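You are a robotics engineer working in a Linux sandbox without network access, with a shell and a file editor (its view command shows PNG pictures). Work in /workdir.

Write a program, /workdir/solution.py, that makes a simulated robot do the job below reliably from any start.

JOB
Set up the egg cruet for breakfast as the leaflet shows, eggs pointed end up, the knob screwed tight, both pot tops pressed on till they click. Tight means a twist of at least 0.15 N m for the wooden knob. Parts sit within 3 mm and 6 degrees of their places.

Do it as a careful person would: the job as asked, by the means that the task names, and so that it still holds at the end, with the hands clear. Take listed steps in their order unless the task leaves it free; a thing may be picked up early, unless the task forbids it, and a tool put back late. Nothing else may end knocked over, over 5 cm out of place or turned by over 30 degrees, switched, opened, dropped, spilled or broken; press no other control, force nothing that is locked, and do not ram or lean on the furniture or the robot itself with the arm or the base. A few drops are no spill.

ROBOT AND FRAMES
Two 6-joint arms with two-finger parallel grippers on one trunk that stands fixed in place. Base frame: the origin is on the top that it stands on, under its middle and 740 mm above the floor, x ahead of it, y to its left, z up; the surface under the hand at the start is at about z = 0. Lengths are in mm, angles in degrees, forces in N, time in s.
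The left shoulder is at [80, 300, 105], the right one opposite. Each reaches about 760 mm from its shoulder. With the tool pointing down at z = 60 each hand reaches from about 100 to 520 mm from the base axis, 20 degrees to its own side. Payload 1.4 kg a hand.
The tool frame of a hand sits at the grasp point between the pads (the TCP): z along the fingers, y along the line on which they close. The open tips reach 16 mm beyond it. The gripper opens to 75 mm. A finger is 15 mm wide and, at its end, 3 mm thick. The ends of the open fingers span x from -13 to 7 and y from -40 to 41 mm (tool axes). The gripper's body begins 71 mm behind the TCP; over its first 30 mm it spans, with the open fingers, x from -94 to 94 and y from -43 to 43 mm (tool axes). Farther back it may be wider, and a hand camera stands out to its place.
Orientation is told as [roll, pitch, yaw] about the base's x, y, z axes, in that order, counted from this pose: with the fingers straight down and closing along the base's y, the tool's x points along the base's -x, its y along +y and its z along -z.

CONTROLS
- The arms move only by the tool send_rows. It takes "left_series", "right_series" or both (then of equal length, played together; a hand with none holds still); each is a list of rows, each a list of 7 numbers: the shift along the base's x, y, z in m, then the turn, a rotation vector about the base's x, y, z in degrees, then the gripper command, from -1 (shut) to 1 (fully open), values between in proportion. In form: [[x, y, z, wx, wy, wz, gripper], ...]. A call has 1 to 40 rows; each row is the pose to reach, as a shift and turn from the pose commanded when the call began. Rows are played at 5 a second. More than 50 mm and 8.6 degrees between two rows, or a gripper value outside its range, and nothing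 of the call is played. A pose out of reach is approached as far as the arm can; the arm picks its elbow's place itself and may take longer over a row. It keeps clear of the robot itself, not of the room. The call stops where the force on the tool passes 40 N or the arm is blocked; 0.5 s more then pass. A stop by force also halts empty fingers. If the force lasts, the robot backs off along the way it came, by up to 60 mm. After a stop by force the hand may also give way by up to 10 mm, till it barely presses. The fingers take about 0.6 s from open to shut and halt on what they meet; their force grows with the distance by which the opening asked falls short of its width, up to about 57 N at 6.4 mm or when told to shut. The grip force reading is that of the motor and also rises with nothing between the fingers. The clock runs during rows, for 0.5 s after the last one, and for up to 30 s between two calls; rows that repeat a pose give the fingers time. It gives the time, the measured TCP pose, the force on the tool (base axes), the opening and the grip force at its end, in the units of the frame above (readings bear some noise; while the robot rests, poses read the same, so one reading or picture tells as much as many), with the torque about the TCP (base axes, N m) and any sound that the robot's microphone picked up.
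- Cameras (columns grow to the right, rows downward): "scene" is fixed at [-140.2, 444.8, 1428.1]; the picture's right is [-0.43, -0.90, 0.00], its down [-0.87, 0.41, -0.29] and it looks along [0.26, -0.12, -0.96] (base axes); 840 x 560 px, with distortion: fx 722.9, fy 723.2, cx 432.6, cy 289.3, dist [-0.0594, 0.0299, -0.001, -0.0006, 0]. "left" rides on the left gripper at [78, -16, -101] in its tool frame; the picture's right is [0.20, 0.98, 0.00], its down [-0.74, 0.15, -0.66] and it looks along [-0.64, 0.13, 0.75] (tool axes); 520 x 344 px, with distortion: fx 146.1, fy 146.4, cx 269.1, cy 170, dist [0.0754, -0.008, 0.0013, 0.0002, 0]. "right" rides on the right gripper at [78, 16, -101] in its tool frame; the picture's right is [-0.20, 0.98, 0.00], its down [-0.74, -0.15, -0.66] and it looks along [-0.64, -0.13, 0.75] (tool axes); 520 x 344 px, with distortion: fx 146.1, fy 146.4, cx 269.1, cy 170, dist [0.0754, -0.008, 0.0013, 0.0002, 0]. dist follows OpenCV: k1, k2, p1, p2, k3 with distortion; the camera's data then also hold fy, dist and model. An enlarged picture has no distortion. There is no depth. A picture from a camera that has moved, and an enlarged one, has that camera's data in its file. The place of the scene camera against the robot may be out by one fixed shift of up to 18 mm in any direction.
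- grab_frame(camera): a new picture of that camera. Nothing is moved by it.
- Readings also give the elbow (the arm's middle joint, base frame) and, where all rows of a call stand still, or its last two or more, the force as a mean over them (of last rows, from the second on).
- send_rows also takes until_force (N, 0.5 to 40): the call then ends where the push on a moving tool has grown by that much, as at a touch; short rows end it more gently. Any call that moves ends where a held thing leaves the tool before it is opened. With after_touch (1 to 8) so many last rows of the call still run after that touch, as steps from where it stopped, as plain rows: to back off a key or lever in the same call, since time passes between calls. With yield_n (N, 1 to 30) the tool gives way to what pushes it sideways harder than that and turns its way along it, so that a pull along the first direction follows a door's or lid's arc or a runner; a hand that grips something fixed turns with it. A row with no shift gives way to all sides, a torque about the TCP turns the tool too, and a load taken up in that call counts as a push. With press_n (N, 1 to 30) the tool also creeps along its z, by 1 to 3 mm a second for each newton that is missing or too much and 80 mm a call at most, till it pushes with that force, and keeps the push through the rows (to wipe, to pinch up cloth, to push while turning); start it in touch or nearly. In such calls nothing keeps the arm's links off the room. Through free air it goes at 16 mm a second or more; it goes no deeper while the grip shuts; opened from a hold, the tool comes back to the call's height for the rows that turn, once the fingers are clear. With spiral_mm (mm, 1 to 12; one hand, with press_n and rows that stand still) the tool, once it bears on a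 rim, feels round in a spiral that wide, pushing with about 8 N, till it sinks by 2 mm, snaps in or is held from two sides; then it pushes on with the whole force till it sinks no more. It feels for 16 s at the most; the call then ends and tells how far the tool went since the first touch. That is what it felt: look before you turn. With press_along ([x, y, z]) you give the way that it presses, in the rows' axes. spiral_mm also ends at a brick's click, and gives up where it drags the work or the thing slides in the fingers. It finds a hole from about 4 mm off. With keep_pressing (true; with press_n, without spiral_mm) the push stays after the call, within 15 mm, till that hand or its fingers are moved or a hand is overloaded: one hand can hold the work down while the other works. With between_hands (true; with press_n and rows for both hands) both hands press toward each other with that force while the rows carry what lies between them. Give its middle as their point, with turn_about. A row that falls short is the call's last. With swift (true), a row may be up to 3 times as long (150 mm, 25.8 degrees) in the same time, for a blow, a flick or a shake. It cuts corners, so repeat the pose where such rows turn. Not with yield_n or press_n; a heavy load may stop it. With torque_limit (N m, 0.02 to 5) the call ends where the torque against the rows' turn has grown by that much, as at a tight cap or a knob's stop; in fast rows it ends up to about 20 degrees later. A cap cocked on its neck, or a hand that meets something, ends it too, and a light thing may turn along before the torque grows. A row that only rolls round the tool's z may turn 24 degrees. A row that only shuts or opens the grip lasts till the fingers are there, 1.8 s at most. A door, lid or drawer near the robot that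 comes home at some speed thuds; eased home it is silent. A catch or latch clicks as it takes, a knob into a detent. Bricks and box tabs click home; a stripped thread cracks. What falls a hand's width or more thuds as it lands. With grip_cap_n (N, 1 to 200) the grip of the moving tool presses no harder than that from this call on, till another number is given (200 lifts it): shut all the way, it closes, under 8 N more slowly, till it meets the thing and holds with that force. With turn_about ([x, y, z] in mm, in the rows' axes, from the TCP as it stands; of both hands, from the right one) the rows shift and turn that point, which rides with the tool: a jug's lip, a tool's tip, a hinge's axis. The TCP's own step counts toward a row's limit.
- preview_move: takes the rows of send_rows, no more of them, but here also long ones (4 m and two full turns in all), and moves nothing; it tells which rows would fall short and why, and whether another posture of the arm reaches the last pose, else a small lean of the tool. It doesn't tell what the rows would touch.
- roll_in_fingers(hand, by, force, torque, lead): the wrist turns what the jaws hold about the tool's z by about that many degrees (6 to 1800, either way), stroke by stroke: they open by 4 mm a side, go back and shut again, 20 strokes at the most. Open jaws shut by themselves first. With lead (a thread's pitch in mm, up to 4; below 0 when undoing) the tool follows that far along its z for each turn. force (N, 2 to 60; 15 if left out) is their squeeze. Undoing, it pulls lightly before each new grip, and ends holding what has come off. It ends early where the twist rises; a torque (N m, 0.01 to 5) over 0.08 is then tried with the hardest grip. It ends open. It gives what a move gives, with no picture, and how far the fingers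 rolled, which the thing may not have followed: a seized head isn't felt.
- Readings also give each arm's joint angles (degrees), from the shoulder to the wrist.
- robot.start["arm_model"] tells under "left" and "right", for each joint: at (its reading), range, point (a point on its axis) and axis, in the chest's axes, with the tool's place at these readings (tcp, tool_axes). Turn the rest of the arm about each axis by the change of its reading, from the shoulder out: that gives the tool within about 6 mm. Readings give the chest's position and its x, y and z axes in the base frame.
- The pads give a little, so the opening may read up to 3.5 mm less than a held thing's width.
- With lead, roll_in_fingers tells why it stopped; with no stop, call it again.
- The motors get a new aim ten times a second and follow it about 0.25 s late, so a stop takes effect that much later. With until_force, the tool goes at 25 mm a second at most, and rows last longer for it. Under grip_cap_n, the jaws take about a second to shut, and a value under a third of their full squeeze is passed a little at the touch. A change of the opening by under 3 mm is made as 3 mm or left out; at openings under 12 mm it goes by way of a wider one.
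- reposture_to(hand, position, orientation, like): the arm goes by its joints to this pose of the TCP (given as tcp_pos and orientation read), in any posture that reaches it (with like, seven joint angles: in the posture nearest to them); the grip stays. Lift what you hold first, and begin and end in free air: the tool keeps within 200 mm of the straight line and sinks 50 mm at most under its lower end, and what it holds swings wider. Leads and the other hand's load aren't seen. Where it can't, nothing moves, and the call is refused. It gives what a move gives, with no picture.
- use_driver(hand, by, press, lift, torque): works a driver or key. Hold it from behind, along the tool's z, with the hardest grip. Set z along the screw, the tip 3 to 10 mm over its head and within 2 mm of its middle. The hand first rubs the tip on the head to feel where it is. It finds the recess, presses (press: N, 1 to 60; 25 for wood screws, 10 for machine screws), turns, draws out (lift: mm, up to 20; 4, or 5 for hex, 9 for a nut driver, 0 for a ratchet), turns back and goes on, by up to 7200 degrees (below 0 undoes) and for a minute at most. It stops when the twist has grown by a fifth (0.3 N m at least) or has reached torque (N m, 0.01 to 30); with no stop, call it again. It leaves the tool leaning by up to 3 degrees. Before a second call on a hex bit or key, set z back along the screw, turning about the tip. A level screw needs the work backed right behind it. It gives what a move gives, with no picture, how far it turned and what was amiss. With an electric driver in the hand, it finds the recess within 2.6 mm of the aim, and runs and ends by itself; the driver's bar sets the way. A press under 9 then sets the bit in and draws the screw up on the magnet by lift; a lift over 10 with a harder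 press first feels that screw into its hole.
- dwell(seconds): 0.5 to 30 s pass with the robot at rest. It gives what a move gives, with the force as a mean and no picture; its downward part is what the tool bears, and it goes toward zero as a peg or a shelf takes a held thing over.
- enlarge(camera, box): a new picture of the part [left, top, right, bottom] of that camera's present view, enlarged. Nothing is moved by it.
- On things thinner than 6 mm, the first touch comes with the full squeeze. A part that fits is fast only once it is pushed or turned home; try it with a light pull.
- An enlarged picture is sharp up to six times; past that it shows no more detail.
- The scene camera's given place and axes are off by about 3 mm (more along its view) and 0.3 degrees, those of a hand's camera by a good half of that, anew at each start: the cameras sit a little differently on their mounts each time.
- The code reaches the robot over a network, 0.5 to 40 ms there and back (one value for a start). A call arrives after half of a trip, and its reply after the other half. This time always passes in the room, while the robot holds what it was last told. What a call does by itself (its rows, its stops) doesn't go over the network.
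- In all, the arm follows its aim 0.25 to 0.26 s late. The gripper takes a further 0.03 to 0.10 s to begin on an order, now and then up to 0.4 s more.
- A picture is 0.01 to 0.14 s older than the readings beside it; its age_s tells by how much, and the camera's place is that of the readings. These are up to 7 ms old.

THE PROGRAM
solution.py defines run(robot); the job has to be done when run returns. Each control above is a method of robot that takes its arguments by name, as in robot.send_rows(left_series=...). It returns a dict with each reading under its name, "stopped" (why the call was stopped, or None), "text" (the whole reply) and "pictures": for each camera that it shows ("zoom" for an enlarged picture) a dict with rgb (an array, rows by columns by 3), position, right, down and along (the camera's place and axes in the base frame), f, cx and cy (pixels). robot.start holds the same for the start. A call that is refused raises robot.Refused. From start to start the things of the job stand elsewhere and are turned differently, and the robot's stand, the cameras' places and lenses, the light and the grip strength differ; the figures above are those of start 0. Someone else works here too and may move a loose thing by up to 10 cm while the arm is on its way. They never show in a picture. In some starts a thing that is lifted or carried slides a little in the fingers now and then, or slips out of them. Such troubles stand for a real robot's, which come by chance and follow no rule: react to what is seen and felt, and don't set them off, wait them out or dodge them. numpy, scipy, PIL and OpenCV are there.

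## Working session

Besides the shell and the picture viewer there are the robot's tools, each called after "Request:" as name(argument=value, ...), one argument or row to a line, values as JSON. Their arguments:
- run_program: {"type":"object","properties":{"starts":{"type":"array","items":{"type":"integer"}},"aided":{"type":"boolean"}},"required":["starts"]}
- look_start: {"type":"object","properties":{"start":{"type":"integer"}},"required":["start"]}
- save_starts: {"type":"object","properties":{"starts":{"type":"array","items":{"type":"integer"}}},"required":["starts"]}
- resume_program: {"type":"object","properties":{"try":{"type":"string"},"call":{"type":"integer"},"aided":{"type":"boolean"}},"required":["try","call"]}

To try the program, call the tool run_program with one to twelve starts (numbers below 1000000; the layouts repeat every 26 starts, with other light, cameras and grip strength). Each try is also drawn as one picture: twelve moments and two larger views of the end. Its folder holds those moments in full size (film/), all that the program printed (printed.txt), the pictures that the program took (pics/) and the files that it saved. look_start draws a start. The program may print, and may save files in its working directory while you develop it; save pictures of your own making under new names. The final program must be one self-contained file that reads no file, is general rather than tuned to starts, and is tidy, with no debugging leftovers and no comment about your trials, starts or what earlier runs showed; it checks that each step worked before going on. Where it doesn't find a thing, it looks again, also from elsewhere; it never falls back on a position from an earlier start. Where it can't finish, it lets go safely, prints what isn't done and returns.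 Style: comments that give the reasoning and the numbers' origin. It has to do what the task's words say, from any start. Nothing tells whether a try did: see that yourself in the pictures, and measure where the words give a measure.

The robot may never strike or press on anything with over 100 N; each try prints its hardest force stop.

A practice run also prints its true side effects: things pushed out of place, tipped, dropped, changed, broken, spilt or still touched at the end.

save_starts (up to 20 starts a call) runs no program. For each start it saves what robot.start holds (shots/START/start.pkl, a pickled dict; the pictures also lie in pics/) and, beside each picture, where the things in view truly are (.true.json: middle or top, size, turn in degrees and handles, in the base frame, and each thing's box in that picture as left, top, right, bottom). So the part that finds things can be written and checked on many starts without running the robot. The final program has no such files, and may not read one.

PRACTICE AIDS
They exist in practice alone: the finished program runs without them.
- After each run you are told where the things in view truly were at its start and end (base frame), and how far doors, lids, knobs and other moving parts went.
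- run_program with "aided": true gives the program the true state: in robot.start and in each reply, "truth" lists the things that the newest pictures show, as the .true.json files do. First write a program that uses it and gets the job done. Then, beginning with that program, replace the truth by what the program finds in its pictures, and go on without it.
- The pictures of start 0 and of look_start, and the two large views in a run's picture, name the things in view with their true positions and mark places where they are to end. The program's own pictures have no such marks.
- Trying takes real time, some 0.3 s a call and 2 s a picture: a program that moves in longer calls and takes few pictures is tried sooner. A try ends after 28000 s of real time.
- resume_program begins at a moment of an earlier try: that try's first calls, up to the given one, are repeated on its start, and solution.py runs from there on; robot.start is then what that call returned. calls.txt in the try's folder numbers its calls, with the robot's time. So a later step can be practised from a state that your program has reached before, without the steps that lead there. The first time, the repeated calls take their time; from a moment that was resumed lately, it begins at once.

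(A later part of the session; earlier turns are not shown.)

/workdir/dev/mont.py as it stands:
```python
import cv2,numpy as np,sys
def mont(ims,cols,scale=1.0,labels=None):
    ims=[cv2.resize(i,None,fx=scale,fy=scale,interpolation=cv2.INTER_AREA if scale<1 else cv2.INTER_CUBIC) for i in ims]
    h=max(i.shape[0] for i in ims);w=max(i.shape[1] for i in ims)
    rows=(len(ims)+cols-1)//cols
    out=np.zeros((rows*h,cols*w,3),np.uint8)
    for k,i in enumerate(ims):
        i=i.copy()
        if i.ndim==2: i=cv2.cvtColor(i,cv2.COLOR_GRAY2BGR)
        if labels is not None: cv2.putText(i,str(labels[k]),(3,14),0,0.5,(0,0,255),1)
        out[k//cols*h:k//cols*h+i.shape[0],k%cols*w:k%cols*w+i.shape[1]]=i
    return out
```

View /workdir/dev/v/m0.png

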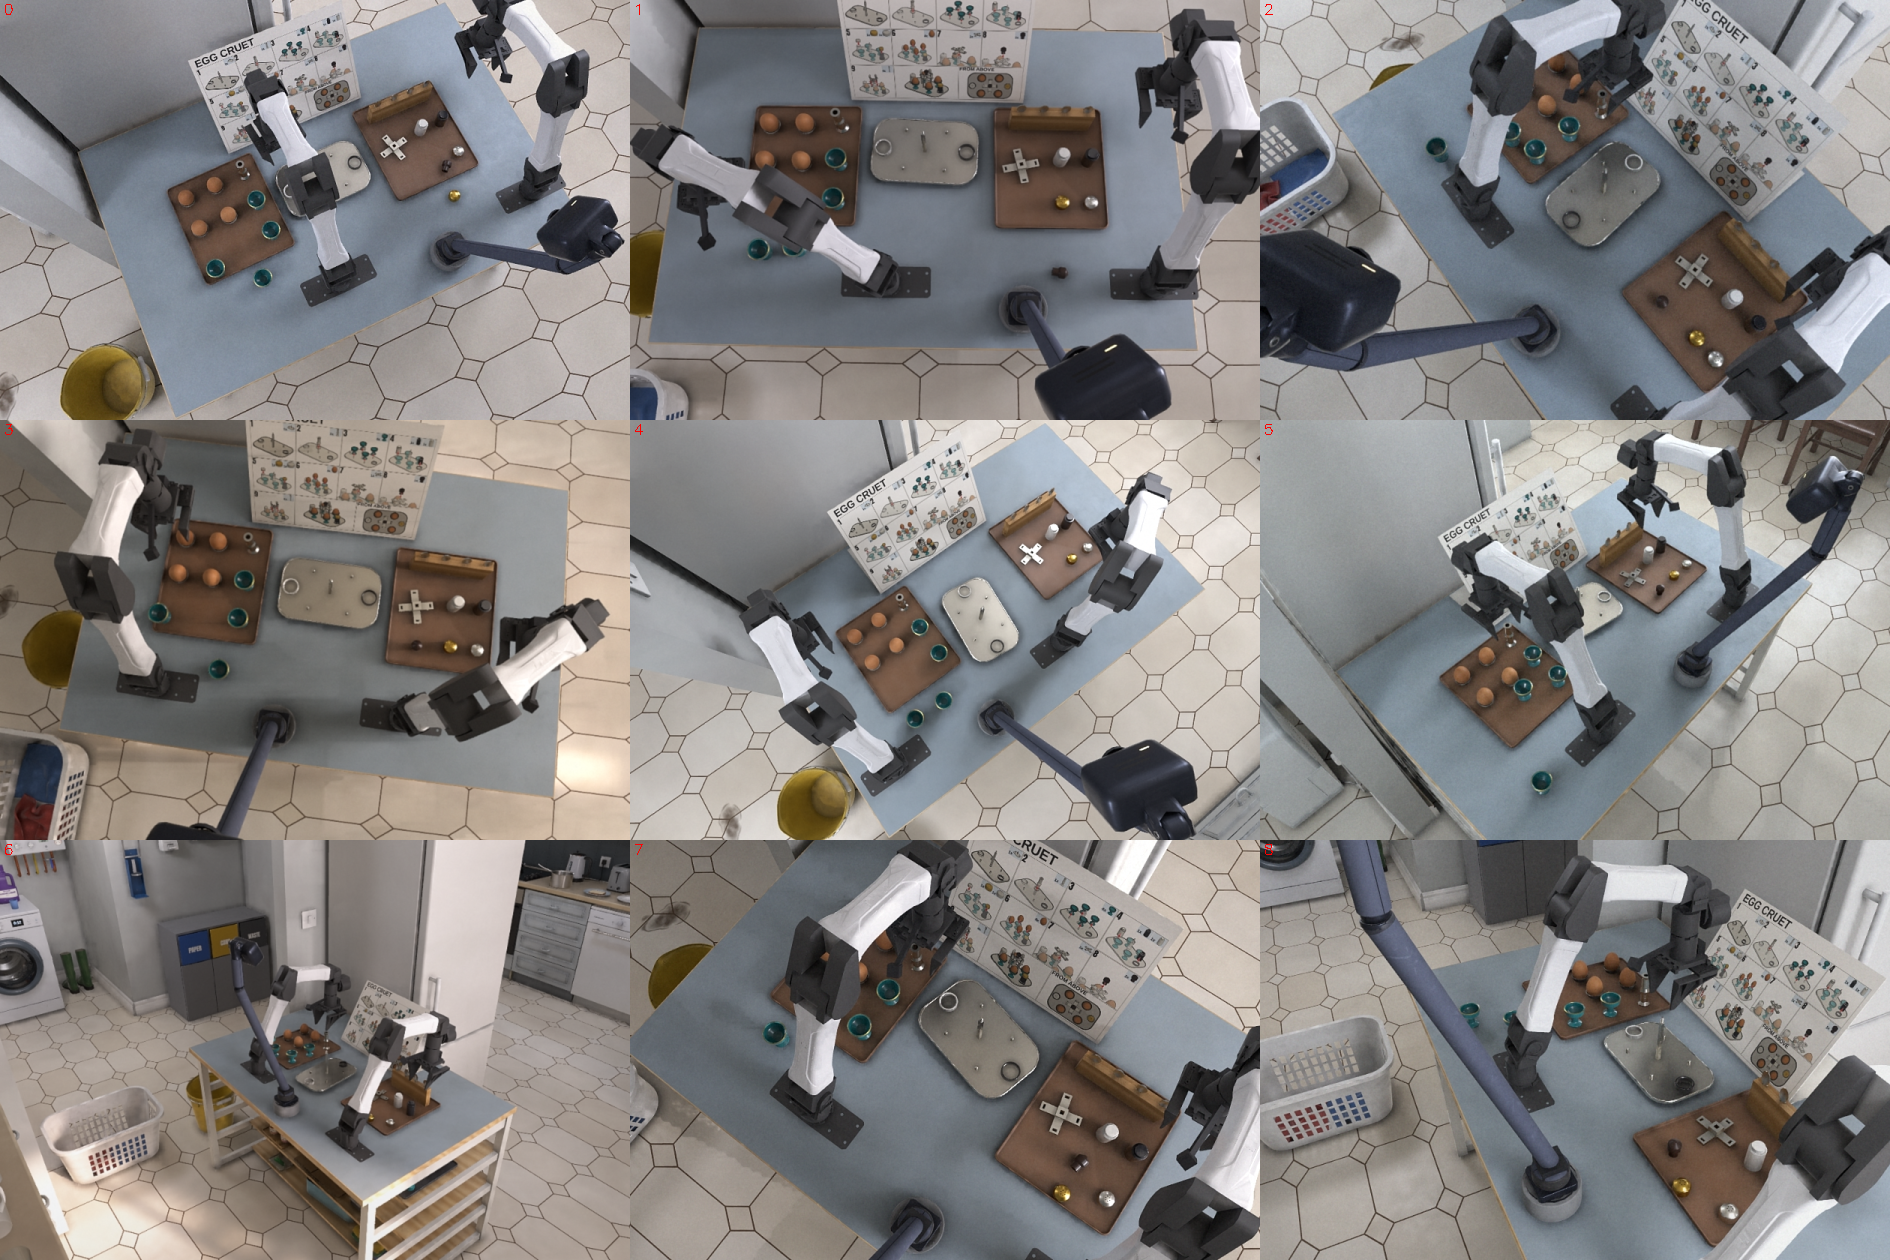

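View /workdir/dev/v/m1.png

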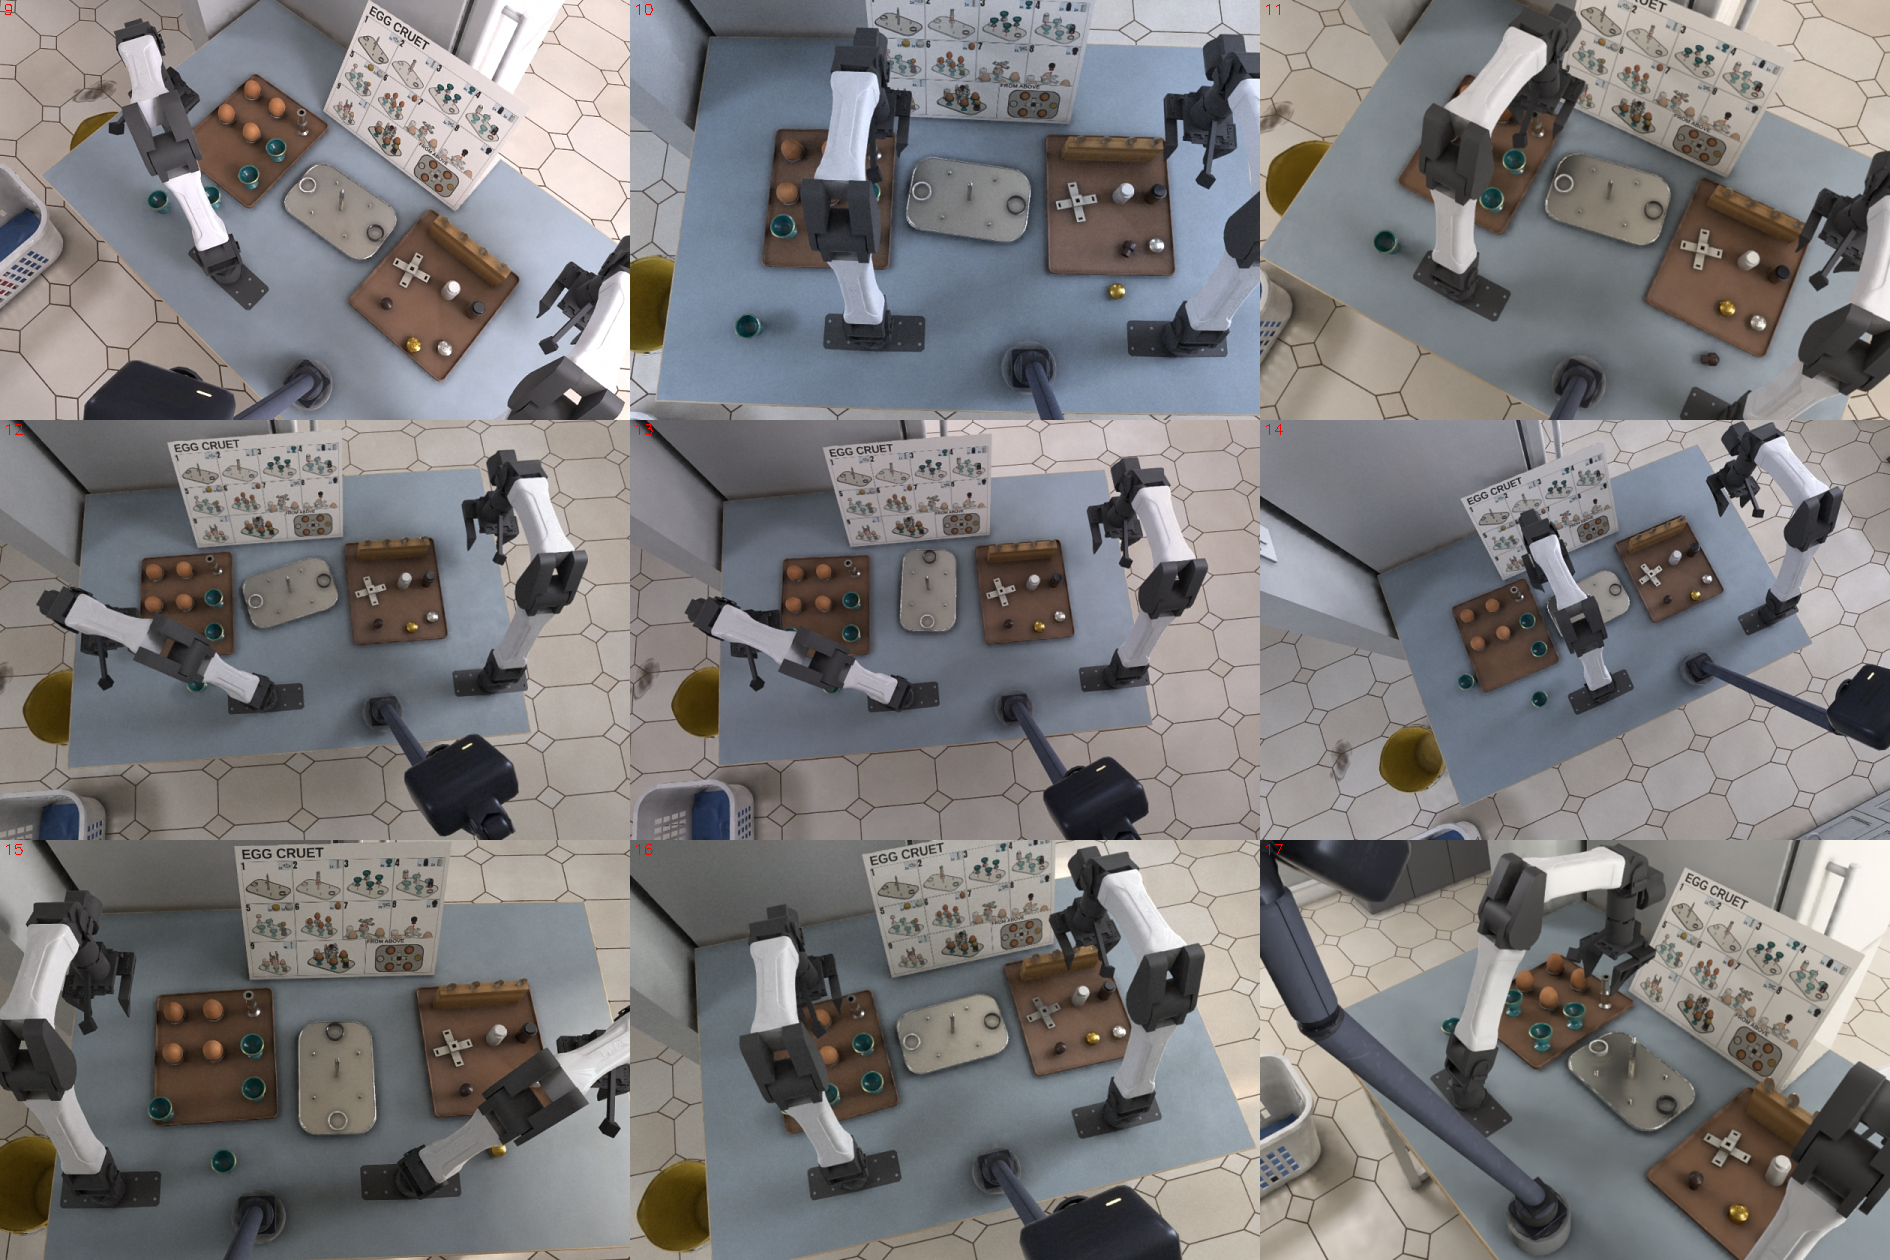

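View /workdir/dev/v/m2.png

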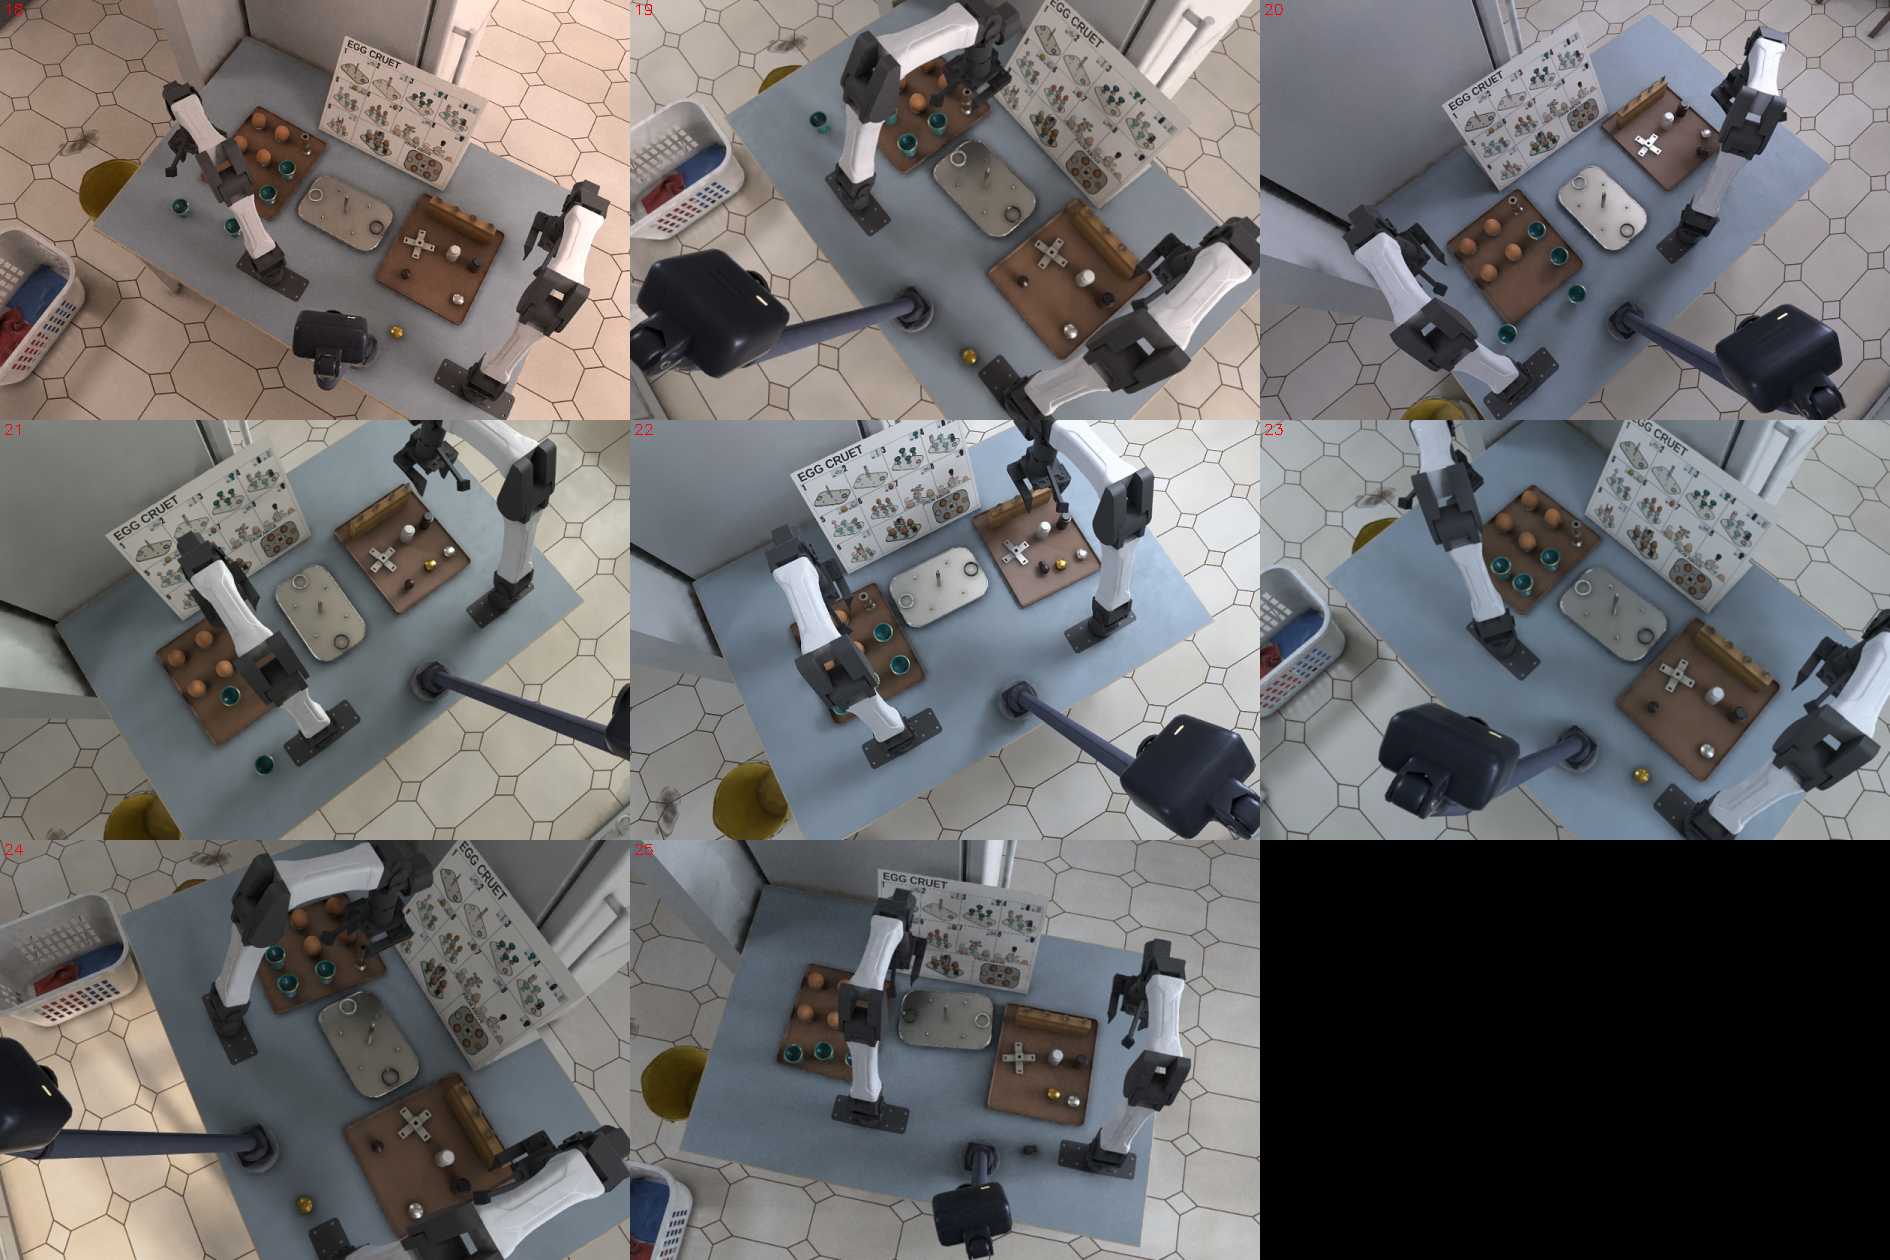

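```bash
cd /workdir; cat > solution.py <<'E'
import numpy as np, cv2, pickle
def run(robot):
    print(robot.start.get('truth'))
    print([m for m in dir(robot) if not m.startswith('_')])
    boxes=[[305,5,450,100],[440,5,590,100],[305,60,450,155],[440,60,590,155],[320,110,460,200],[440,105,590,195],
     [380,230,540,400],[200,190,380,310],[550,180,730,300],[560,230,680,350]]
    for i,b in enumerate(boxes):
        r=robot.enlarge(camera='scene',box=b)
        p=r['pictures']['zoom']
        print(r['text'],{k:(v if k!='rgb' else v.shape) for k,v in p.items()})
        cv2.imwrite(f'z{i}.png',p['rgb'][:,:,::-1])
    print(r.get('truth'))
E
```

```text
(no output)
```

Request:
run_program(
  starts=[15],
  aided=true,
)

```text
start 15: the program ran to its end; ended at 1 s after 10 calls; force stops 0; side effects: none; picture: runs/004_start15/film.png
truly, at the start (base frame, mm): cruet base middle [281.0, -159.0, 63.0], turned -1.0 degrees; column middle [439.0, 18.0, 45.0], turned -88.0 degrees; teal egg cup middle [213.0, 198.0, 27.0], turned -134.0 degrees; boiled egg middle [337.0, 184.0, 32.0], turned -88.0 degrees; teal egg cup middle [104.0, 67.0, 23.0], turned -137.0 degrees; boiled egg middle [341.0, 99.0, 32.0], turned -88.0 degrees; teal egg cup middle [250.0, 10.0, 27.0], turned -88.0 degrees; boiled egg middle [432.0, 188.0, 32.0], turned -88.0 degrees; teal egg cup middle [344.0, 14.0, 27.0], turned -88.0 degrees; boiled egg middle [436.0, 103.0, 32.0], turned -88.0 degrees; salt pot middle [357.0, -506.0, 31.0], turned -87.0 degrees; pepper pot middle [361.0, -572.0, 31.0], turned -87.0 degrees; spoon gallery middle [338.0, -414.0, 13.0], turned -75.0 degrees; egg spoon middle [443.0, -402.0, 61.0], turned -87.0 degrees; egg spoon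 middle [445.0, -452.0, 61.0], turned -87.0 degrees; egg spoon middle [447.0, -502.0, 61.0], turned -87.0 degrees
truly, at the end (base frame, mm): cruet base middle [281.0, -159.0, 63.0], turned -1.0 degrees; column middle [439.0, 18.0, 45.0], turned -88.0 degrees; teal egg cup middle [213.0, 198.0, 27.0], turned -134.0 degrees; boiled egg middle [337.0, 184.0, 32.0], turned -88.0 degrees; teal egg cup middle [104.0, 67.0, 23.0], turned -137.0 degrees; boiled egg middle [341.0, 99.0, 32.0], turned -88.0 degrees; teal egg cup middle [250.0, 10.0, 27.0], turned -88.0 degrees; boiled egg middle [432.0, 188.0, 32.0], turned -88.0 degrees; teal egg cup middle [344.0, 14.0, 27.0], turned -88.0 degrees; boiled egg middle [436.0, 103.0, 32.0], turned -88.0 degrees; salt pot middle [357.0, -506.0, 31.0], turned -87.0 degrees; pepper pot middle [361.0, -572.0, 31.0], turned -87.0 degrees; spoon gallery middle [338.0, -414.0, 13.0], turned -75.0 degrees; egg spoon middle [443.0, -402.0, 61.0], turned -87.0 degrees; egg spoon middle [445.0, -452.0, 61.0], turned -87.0 degrees; egg spoon middle [447.0, -502.0, 61.0], turned -87.0 degrees
40, 3)}
4.67 times; it has an f, cx and cy of its own {'position': array([ -61.1, -120.5, 1104.3]), 'right': array([-0.0337, -0.9994,  0.    ]), 'down': array([-0.9398,  0.0317, -0.3403]), 'along': array([ 0.3401, -0.0115, -0.9403]), 'f': 3373.5, 'cx': -459.7, 'cy': 278.3, 'age_s': 0.08, 'rgb': (564, 840, 3)}
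[{'name': 'cruet base', 'centre': [281.0, -159.0, 63.0], 'size': [250.0, 160.0, 125.0], 'yaw': -1.0, 'tilt': 0, 'foot_top_z': [0.0, 125.0]}, {'name': 'column', 'centre': [439.0, 18.0, 45.0], 'size': [30.0, 30.0, 82.0], 'yaw': -88.0, 'tilt': 0, 'foot_top_z': [4.0, 86.0]}, {'name': 'teal egg cup', 'centre': [213.0, 198.0, 27.0], 'size': [50.0, 50.0, 45.0], 'yaw': -134.0, 'tilt': 0, 'foot_top_z': [4.0, 49.0]}, {'name': 'boiled egg', 'centre': [337.0, 184.0, 32.0], 'size': [42.0, 42.0, 55.0], 'yaw': -88.0, 'tilt': 0, 'foot_top_z': [4.0, 59.0]}, {'name': 'teal egg cup', 'centre': [104.0, 67.0, 23.0], 'size': [50.0, 50.0, 45.0], 'yaw': -137.0, 'tilt': 0, 'foot_top_z': [0.0, 45.0]}, {'name': 'boiled egg', 'centre': [341.0, 99.0, 32.0], 'size': [42.0, 42.0, 55.0], 'yaw': -88.0, 'tilt': 0, 'foot_top_z': [4.0, 59.0]}, {'name': 'teal egg cup', 'centre': [250.0, 10.0, 27.0], 'size': [50.0, 50.0, 45.0], 'yaw': -88.0, 'tilt': 0, 'foot_top_z': [4.0, 49.0]}, {'name': 'boiled egg', 'centre': [432.0, 188.0, 32.0], 'size': [42.0, 42.0, 55.0], 'yaw': -88.0, 'tilt': 0, 'foot_top_z': [4.0, 59.0]}, {'name': 'teal egg cup', 'centre': [344.0, 14.0, 27.0], 'size': [50.0, 50.0, 45.0], 'yaw': -88.0, 'tilt': 0, 'foot_top_z': [4.0, 49.0]}, {'name': 'boiled egg', 'centre': [436.0, 103.0, 32.0], 'size': [42.0, 42.0, 55.0], 'yaw': -88.0, 'tilt': 0, 'foot_top_z': [4.0, 59.0]}, {'name': 'salt pot', 'centre': [357.0, -506.0, 31.0], 'size': [32.0, 32.0, 54.0], 'yaw': -87.0, 'tilt': 0, 'foot_top_z': [4.0, 58.0]}, {'name': 'pepper pot', 'centre': [361.0, -572.0, 31.0], 'size': [32.0, 32.0, 54.0], 'yaw': -87.0, 'tilt': 0, 'foot_top_z': [4.0, 58.0]}, {'name': 'spoon gallery', 'centre': [338.0, -414.0, 13.0], 'size': [85.0, 85.0, 17.0], 'yaw': -75.0, 'tilt': 0, 'foot_top_z': [4.0, 21.0]}, {'name': 'egg spoon', 'centre':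 [443.0, -402.0, 61.0], 'size': [22.0, 6.0, 106.0], 'yaw': -87.0, 'tilt': 0, 'foot_top_z': [8.0, 114.0]}, {'name': 'egg spoon', 'centre': [445.0, -452.0, 61.0], 'size': [22.0, 6.0, 106.0], 'yaw': -87.0, 'tilt': 0, 'foot_top_z': [8.0, 114.0]}, {'name': 'egg spoon', 'centre': [447.0, -502.0, 61.0], 'size': [22.0, 6.0, 106.0], 'yaw': -87.0, 'tilt': 0, 'foot_top_z': [8.0, 114.0]}]
```

```bash
cd /workdir; ls runs/004_start15 runs/004_start15/*/ | head -60; cat runs/004_start15/calls.txt; sed -n 2,4p runs/004_start15/printed.txt | cut -c1-600; python3 - <<'E'
import sys; sys.path.insert(0,'dev')
from mont import *
ims=[cv2.imread(f'runs/004_start15/z{i}.png') for i in range(10)]
cv2.imwrite('dev/v/a.png',mont(ims[:4],2))
cv2.imwrite('dev/v/b.png',mont(ims[4:6],2))
cv2.imwrite('dev/v/c.png',mont(ims[6:],2))
E
```

```text
runs/004_start15:
calls.txt
film
film.png
pics
printed.txt
solution.py
z0.png
z1.png
z2.png
z3.png
z4.png
z5.png
z6.png
z7.png
z8.png
z9.png

runs/004_start15/film/:
00_0s.png
01_0s.png
02_0s.png
03_0s.png
04_0s.png
05_0s.png
06_1s.png
07_1s.png
08_1s.png
09_1s.png
10_1s.png
11_1s.png

runs/004_start15/pics/:
000_left.json
000_left.png
000_right.json
000_right.png
000_scene.json
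000_scene.png
001_zoom.json
001_zoom.png
002_zoom.json
002_zoom.png
003_zoom.json
003_zoom.png
004_zoom.json
004_zoom.png
005_zoom.json
005_zoom.png
006_zoom.json
006_zoom.png
007_zoom.json
007_zoom.png
008_zoom.json
008_zoom.png
009_zoom.json
009_zoom.png
010_zoom.json
010_zoom.png
1 0.0 s enlarge
2 0.1 s enlarge
3 0.2 s enlarge
4 0.3 s enlarge
5 0.3 s enlarge
6 0.4 s enlarge
7 0.5 s enlarge
8 0.5 s enlarge
9 0.6 s enlarge
10 0.7 s enlarge
['Refused', 'start']
5.74 times; it has an f, cx and cy of its own {'position': array([ -61.1, -120.5, 1104.3]), 'right': array([-0.0337, -0.9994,  0.    ]), 'down': array([-0.9398,  0.0317, -0.3403]), 'along': array([ 0.3401, -0.0115, -0.9403]), 'f': 4150.3, 'cx': 738.7, 'cy': 1649.9, 'age_s': 0.057, 'rgb': (564, 840, 3)}
5.53 times; it has an f, cx and cy of its own {'position': array([ -61.1, -120.5, 1104.3]), 'right': array([-0.0337, -0.9994,  0.    ]), 'down': array([-0.9398,  0.0317, -0.3403]), 'along': array([ 0.3401, -0.0115, -0.9403]), 'f': 4001.1, 'cx': -41.1, 'cy': 1601.7, 'age_s': 0.071, 'rgb': (564, 840, 3)}
```

View /workdir/dev/v/a.png

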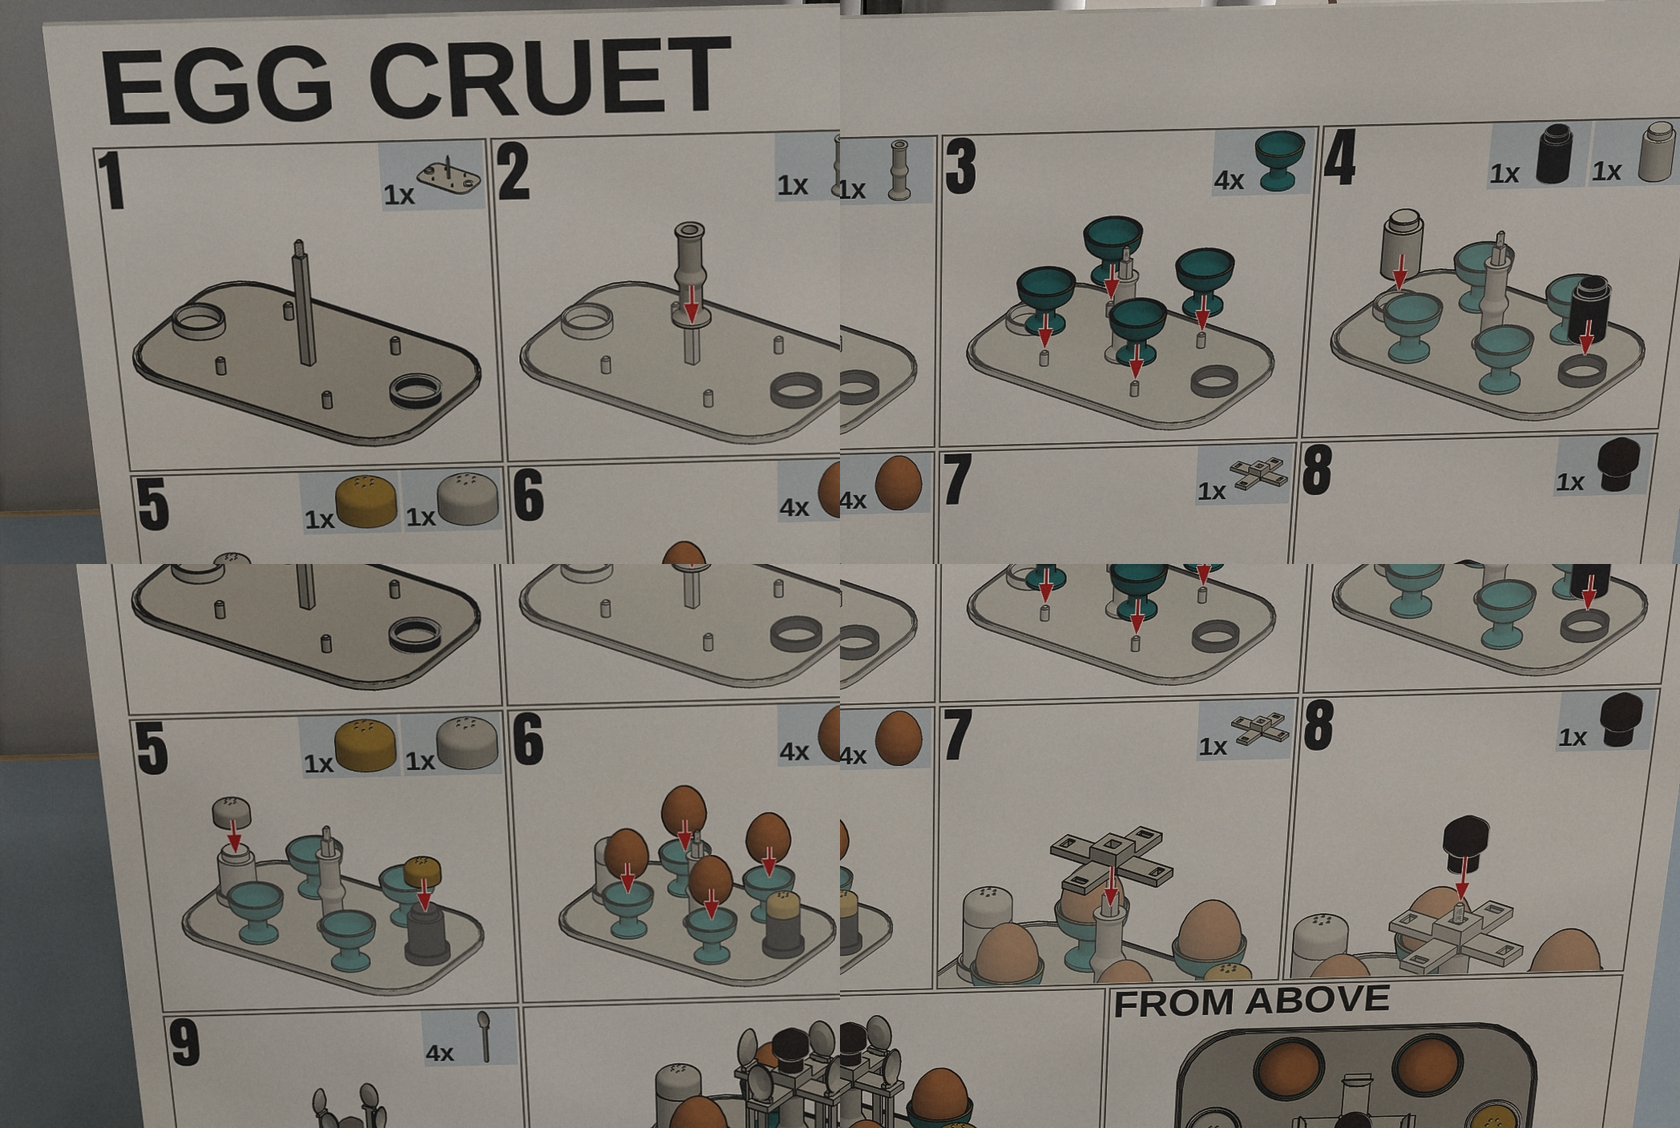

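View /workdir/dev/v/b.png

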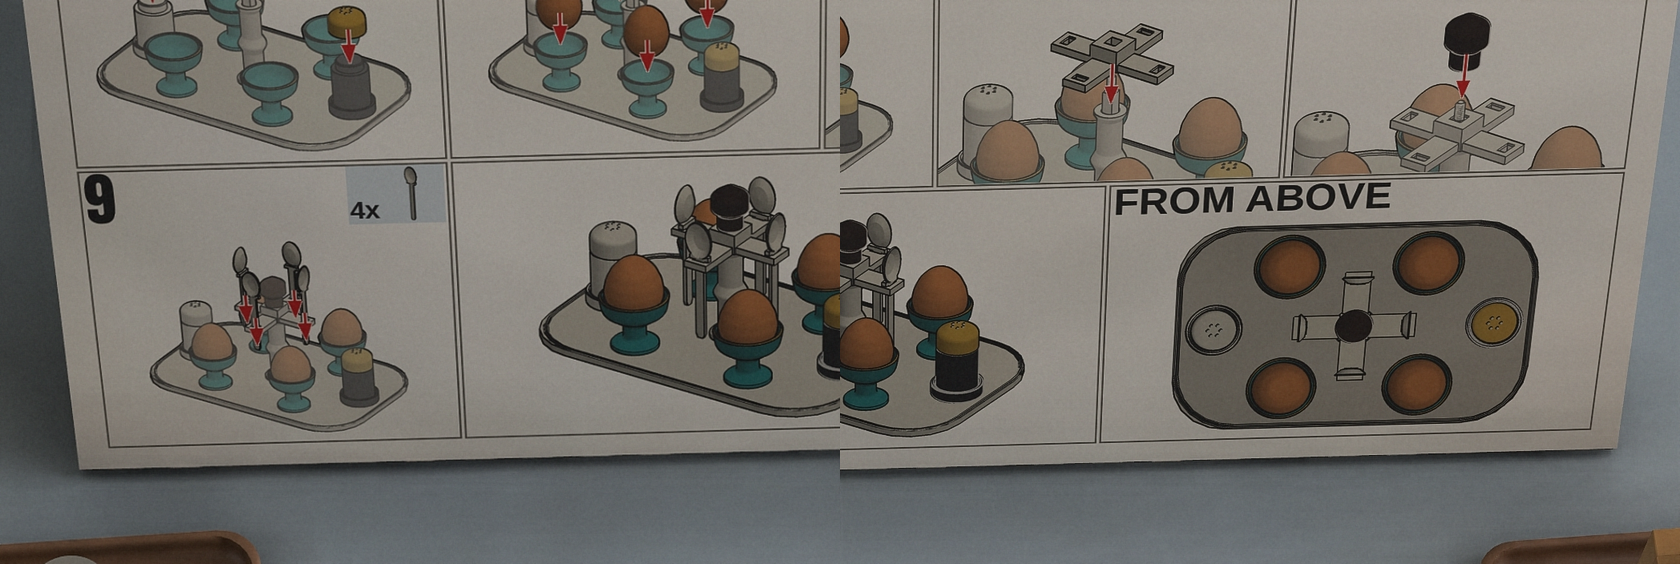

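View /workdir/dev/v/c.png

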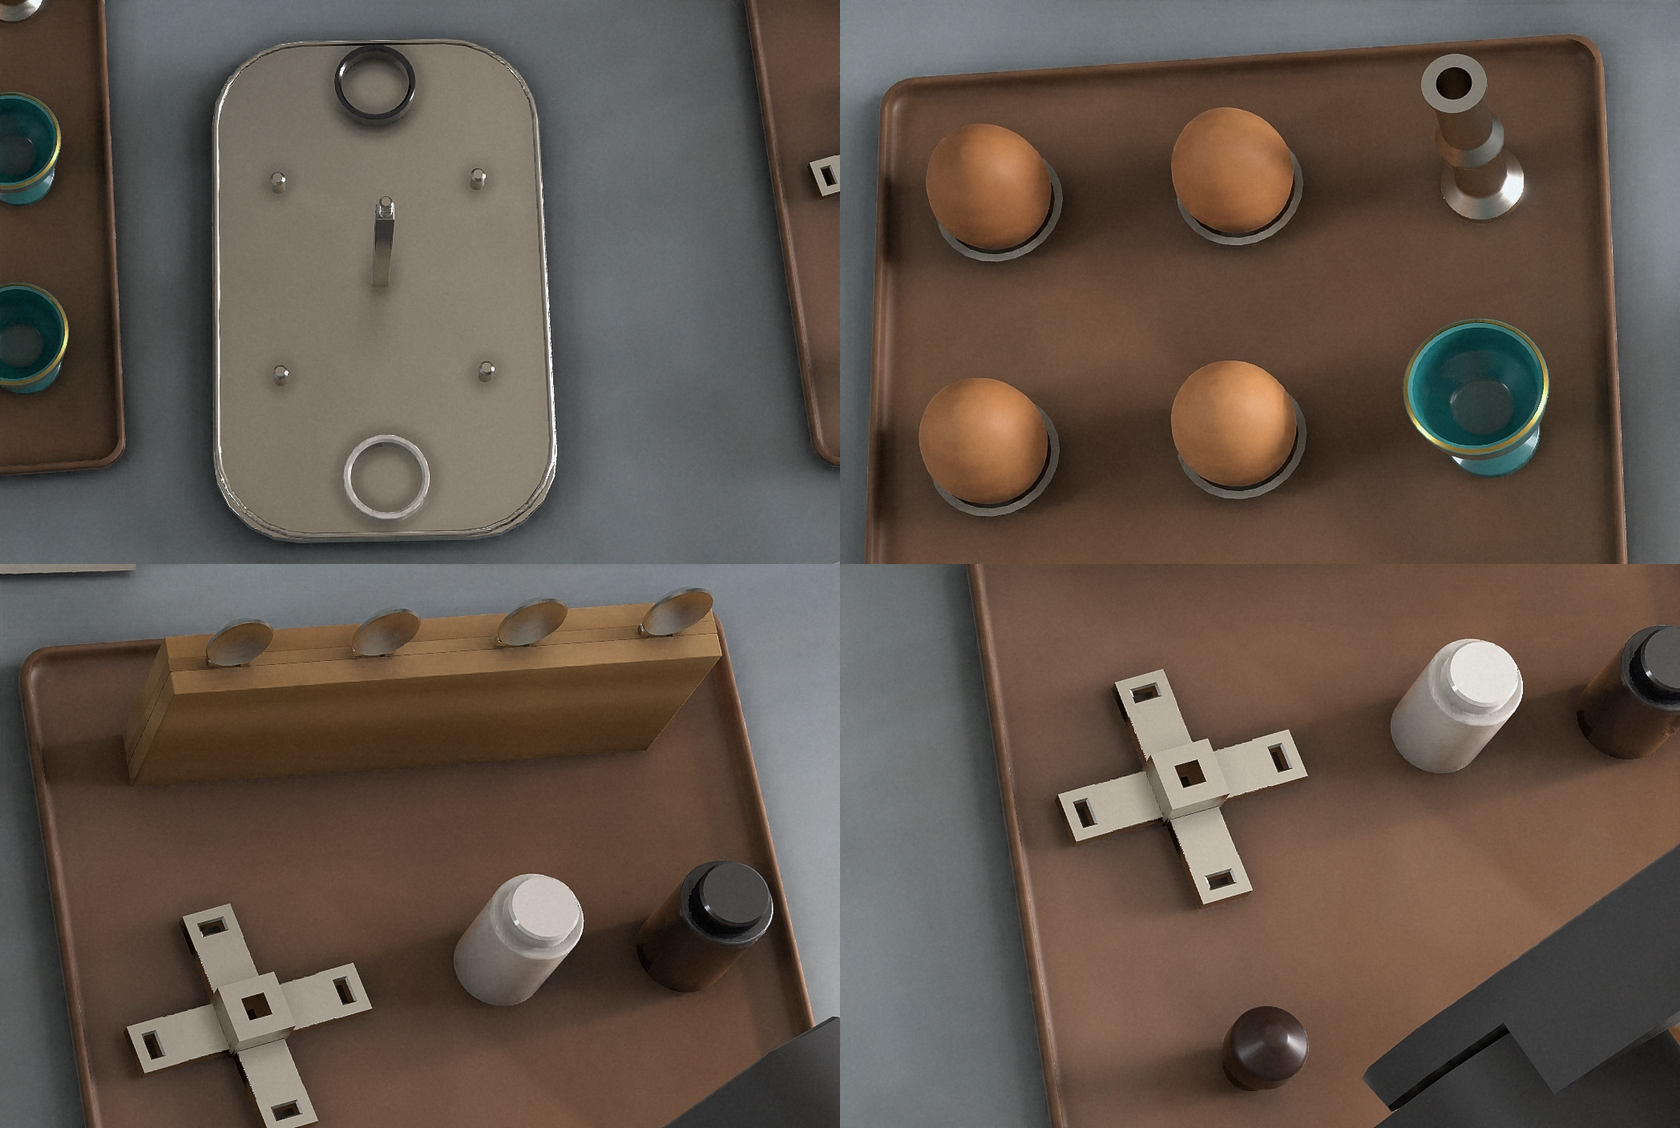

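```bash
cd /workdir; python3 - <<'E'
import pickle,json,numpy as np
from scipy.spatial.transform import Rotation as Ro
np.set_printoptions(precision=2,suppress=True,linewidth=200)
names={}
for k in range(26):
    for c in ('scene','left','right'):
        for t in json.load(open(f'shots/{k}/pics/000_{c}.true.json'))['things']:
            names[t['name']]=t
for n,t in names.items(): print(t)
def fk(m,q):
    R=np.eye(3);t=np.zeros(3);P=[];A=[]
    for i in range(7):
        a=np.array(m['axis'][i]);p=np.array(m['point'][i])
        P.append(R@p+t);A.append(R@a)
        if np.linalg.norm(a)==0: continue
        Ri=Ro.from_rotvec(a/np.linalg.norm(a)*np.radians(q[i]-m['at'][i])).as_matrix()
        t=t+R@(p-Ri@p);R=R@Ri
    return np.array(P),np.array(A),R@np.array(m['tcp'])+t,R@np.array(m['tool_axes']).T
for k in (0,1,3,7):
    d=pickle.load(open(f'shots/{k}/start.pkl','rb'))
    for s in ('left','right'):
        P,A,t,R=fk(d['arm_model'][s],[0,0,0,90,90,90,0])
        print(k,s,P[[0,1,3,4,5,6]].ravel(),t)
        if k==0: print(A.ravel(),R.ravel())
        p=d['pictures'][s]
        Rt=Ro.from_euler('xyz',d[s+'_orientation'],degrees=True).as_matrix()@np.diag([-1,1,-1])
        print('   cam',Rt.T@(p['position']-d[s+'_tcp_pos']),np.round(Rt.T@np.array([p['right'],p['down'],p['along']]).T,4).T.ravel()*100,p['f'],p['fy'],p['cx'],p['cy'],p['dist']*100)
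E
python3 -c "import torch" ; python3 -c "import mujoco"; python3 -c "import matplotlib; print('mpl')"; python3 -c "import numba"; free -g; which gcc git
```

```text
{'name': 'cruet base', 'centre': [352.0, 158.0, 63.0], 'size': [250.0, 160.0, 125.0], 'yaw': 97.0, 'tilt': 0, 'foot_top_z': [0.0, 125.0]}
{'name': 'column', 'centre': [379.0, 359.0, 45.0], 'size': [30.0, 30.0, 82.0], 'yaw': -92.0, 'tilt': 0, 'foot_top_z': [4.0, 86.0]}
{'name': 'teal egg cup', 'centre': [284.0, 363.0, 27.0], 'size': [50.0, 50.0, 45.0], 'yaw': -92.0, 'tilt': 0, 'foot_top_z': [4.0, 49.0]}
{'name': 'boiled egg', 'centre': [382.0, 444.0, 32.0], 'size': [42.0, 42.0, 55.0], 'yaw': -92.0, 'tilt': 0, 'foot_top_z': [4.0, 59.0]}
{'name': 'salt pot', 'centre': [300.0, -148.0, 31.0], 'size': [32.0, 32.0, 54.0], 'yaw': -90.0, 'tilt': 0, 'foot_top_z': [4.0, 58.0]}
{'name': 'pepper pot', 'centre': [300.0, -214.0, 31.0], 'size': [32.0, 32.0, 54.0], 'yaw': -90.0, 'tilt': 0, 'foot_top_z': [4.0, 58.0], 'box': [311, -7, 355, 8]}
{'name': 'spoon gallery', 'centre': [285.0, -55.0, 13.0], 'size': [85.0, 85.0, 17.0], 'yaw': -78.0, 'tilt': 0, 'foot_top_z': [4.0, 21.0]}
{'name': 'egg spoon', 'centre': [390.0, -148.0, 61.0], 'size': [22.0, 6.0, 106.0], 'yaw': -90.0, 'tilt': 0, 'foot_top_z': [8.0, 114.0], 'box': [421, 84, 486, 105]}
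0 left [ 60.   300.   -40.9   80.   299.93   0.    79.95 299.95 264.07 324.96 299.97 324.02 364.44 300.02 250.03 324.91 300.01 214.71] [280.98 300.    83.74]
[ 0.  0. -1. -0.  1.  0.  0.  0.  0. -0.  1.  0. -0.  1.  0.  1.  0. -0.  0. -0.  1.] [-1. -0. -0. -0.  1.  0.  0.  0. -1.]
   cam [  78.47  -16.01 -101.37] [ 20.28  97.92  -0.01 -73.83  15.28 -65.7  -64.33  13.34  75.39] 146.1 146.4 269.1 170.0 [ 7.54 -0.8   0.13  0.02  0.  ]
0 right [  60.   -300.    -40.9    80.   -299.95    0.     80.   -299.99  264.02  324.98 -299.93  324.03  364.49 -300.    250.01  324.98 -299.99  214.8 ] [ 280.97 -299.96   83.76]
[ 0.  0.  1.  0.  1.  0.  0.  0.  0.  0.  1. -0.  0.  1. -0. -1.  0.  0. -0.  0. -1.] [-1. -0. -0.  0.  1.  0.  0.  0. -1.]
   cam [  77.57   16.21 -100.24] [-20.21  97.94  -0.07 -73.84 -15.3  -65.68 -64.34 -13.22  75.41] 146.1 146.4 269.1 170.0 [ 7.54 -0.8   0.13  0.02  0.  ]
1 left [ 60.   300.   -40.9   80.04 300.     0.    79.95 299.99 264.04 324.94 299.96 323.96 364.49 299.96 249.95 325.01 300.03 214.65] [281.02 299.99  83.71]
   cam [  78.16  -15.89 -101.5 ] [ 20.29  97.92  -0.13 -73.89  15.22 -65.65 -64.26  13.42  75.45] 146.1 146.4 269.1 170.0 [ 7.54 -0.8   0.13  0.02  0.  ]
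1 right [  60.   -300.    -40.9    80.   -299.94    0.     80.03 -299.95  264.01  324.96 -300.    324.06  364.53 -299.96  250.03  325.01 -300.    214.72] [ 280.99 -299.96   83.77]
   cam [  77.81   16.12 -100.57] [-20.2   97.94  -0.09 -73.91 -15.31 -65.61 -64.28 -13.19  75.47] 146.1 146.4 269.1 170.0 [ 7.54 -0.8   0.13  0.02  0.  ]
3 left [ 60.   300.   -40.9   80.   299.93   0.    79.99 299.95 264.06 324.98 299.93 324.05 364.43 299.97 250.06 324.98 300.01 214.74] [281.01 299.97  83.74]
   cam [  77.38  -15.46 -101.32] [ 20.33  97.92   0.14 -73.85  15.43 -65.63 -64.28  13.25  75.45] 146.1 146.4 269.1 170.0 [ 7.54 -0.8   0.13  0.02  0.  ]
3 right [  60.   -300.    -40.9    80.02 -299.94    0.     80.   -300.01  264.06  325.01 -300.01  324.03  364.51 -300.06  250.08  325.04 -299.95  214.73] [ 280.96 -299.93   83.75]
   cam [  77.38   16.19 -100.38] [-20.31  97.92   0.11 -73.88 -15.26 -65.65 -64.26 -13.42  75.44] 146.1 146.4 269.1 170.0 [ 7.54 -0.8   0.13  0.02  0.  ]
7 left [ 60.   300.   -40.9   80.   299.94  -0.    79.94 299.94 264.02 324.94 299.95 324.09 364.5  300.02 250.04 324.91 299.97 214.78] [280.98 300.05  83.79]
   cam [  77.09  -16.55 -101.47] [ 20.24  97.93   0.01 -73.88  15.27 -65.64 -64.29  13.27  75.45] 146.1 146.4 269.1 170.0 [ 7.54 -0.8   0.13  0.02  0.  ]
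7 right [  60.   -300.    -40.9    80.   -299.93    0.     79.93 -300.01  264.02  324.99 -299.99  324.03  364.45 -299.94  249.98  324.95 -299.97  214.73] [ 280.96 -300.02   83.71]
   cam [ 77.74  15.76 -99.99] [-20.35  97.91  -0.07 -73.79 -15.38 -65.72 -64.34 -13.33  75.37] 146.1 146.4 269.1 170.0 [ 7.54 -0.8   0.13  0.02  0.  ]
               total        used        free      shared  buff/cache   available
Mem:               3           0           3           0           0           3
Swap:              0           0           0Traceback (most recent call last):
  File "<string>", line 1, in <module>
    import torch
ModuleNotFoundError: No module named 'torch'
Traceback (most recent call last):
  File "<string>", line 1, in <module>
    import matplotlib; print('mpl')
    ^^^^^^^^^^^^^^^^^
ModuleNotFoundError: No module named 'matplotlib'
Traceback (most recent call last):
  File "<string>", line 1, in <module>
    import numba
ModuleNotFoundError: No module named 'numba'
which: no gcc in (/usr/local/sbin:/usr/local/bin:/usr/sbin:/usr/bin:/sbin:/bin)
which: no git in (/usr/local/sbin:/usr/local/bin:/usr/sbin:/usr/bin:/sbin:/bin)
```

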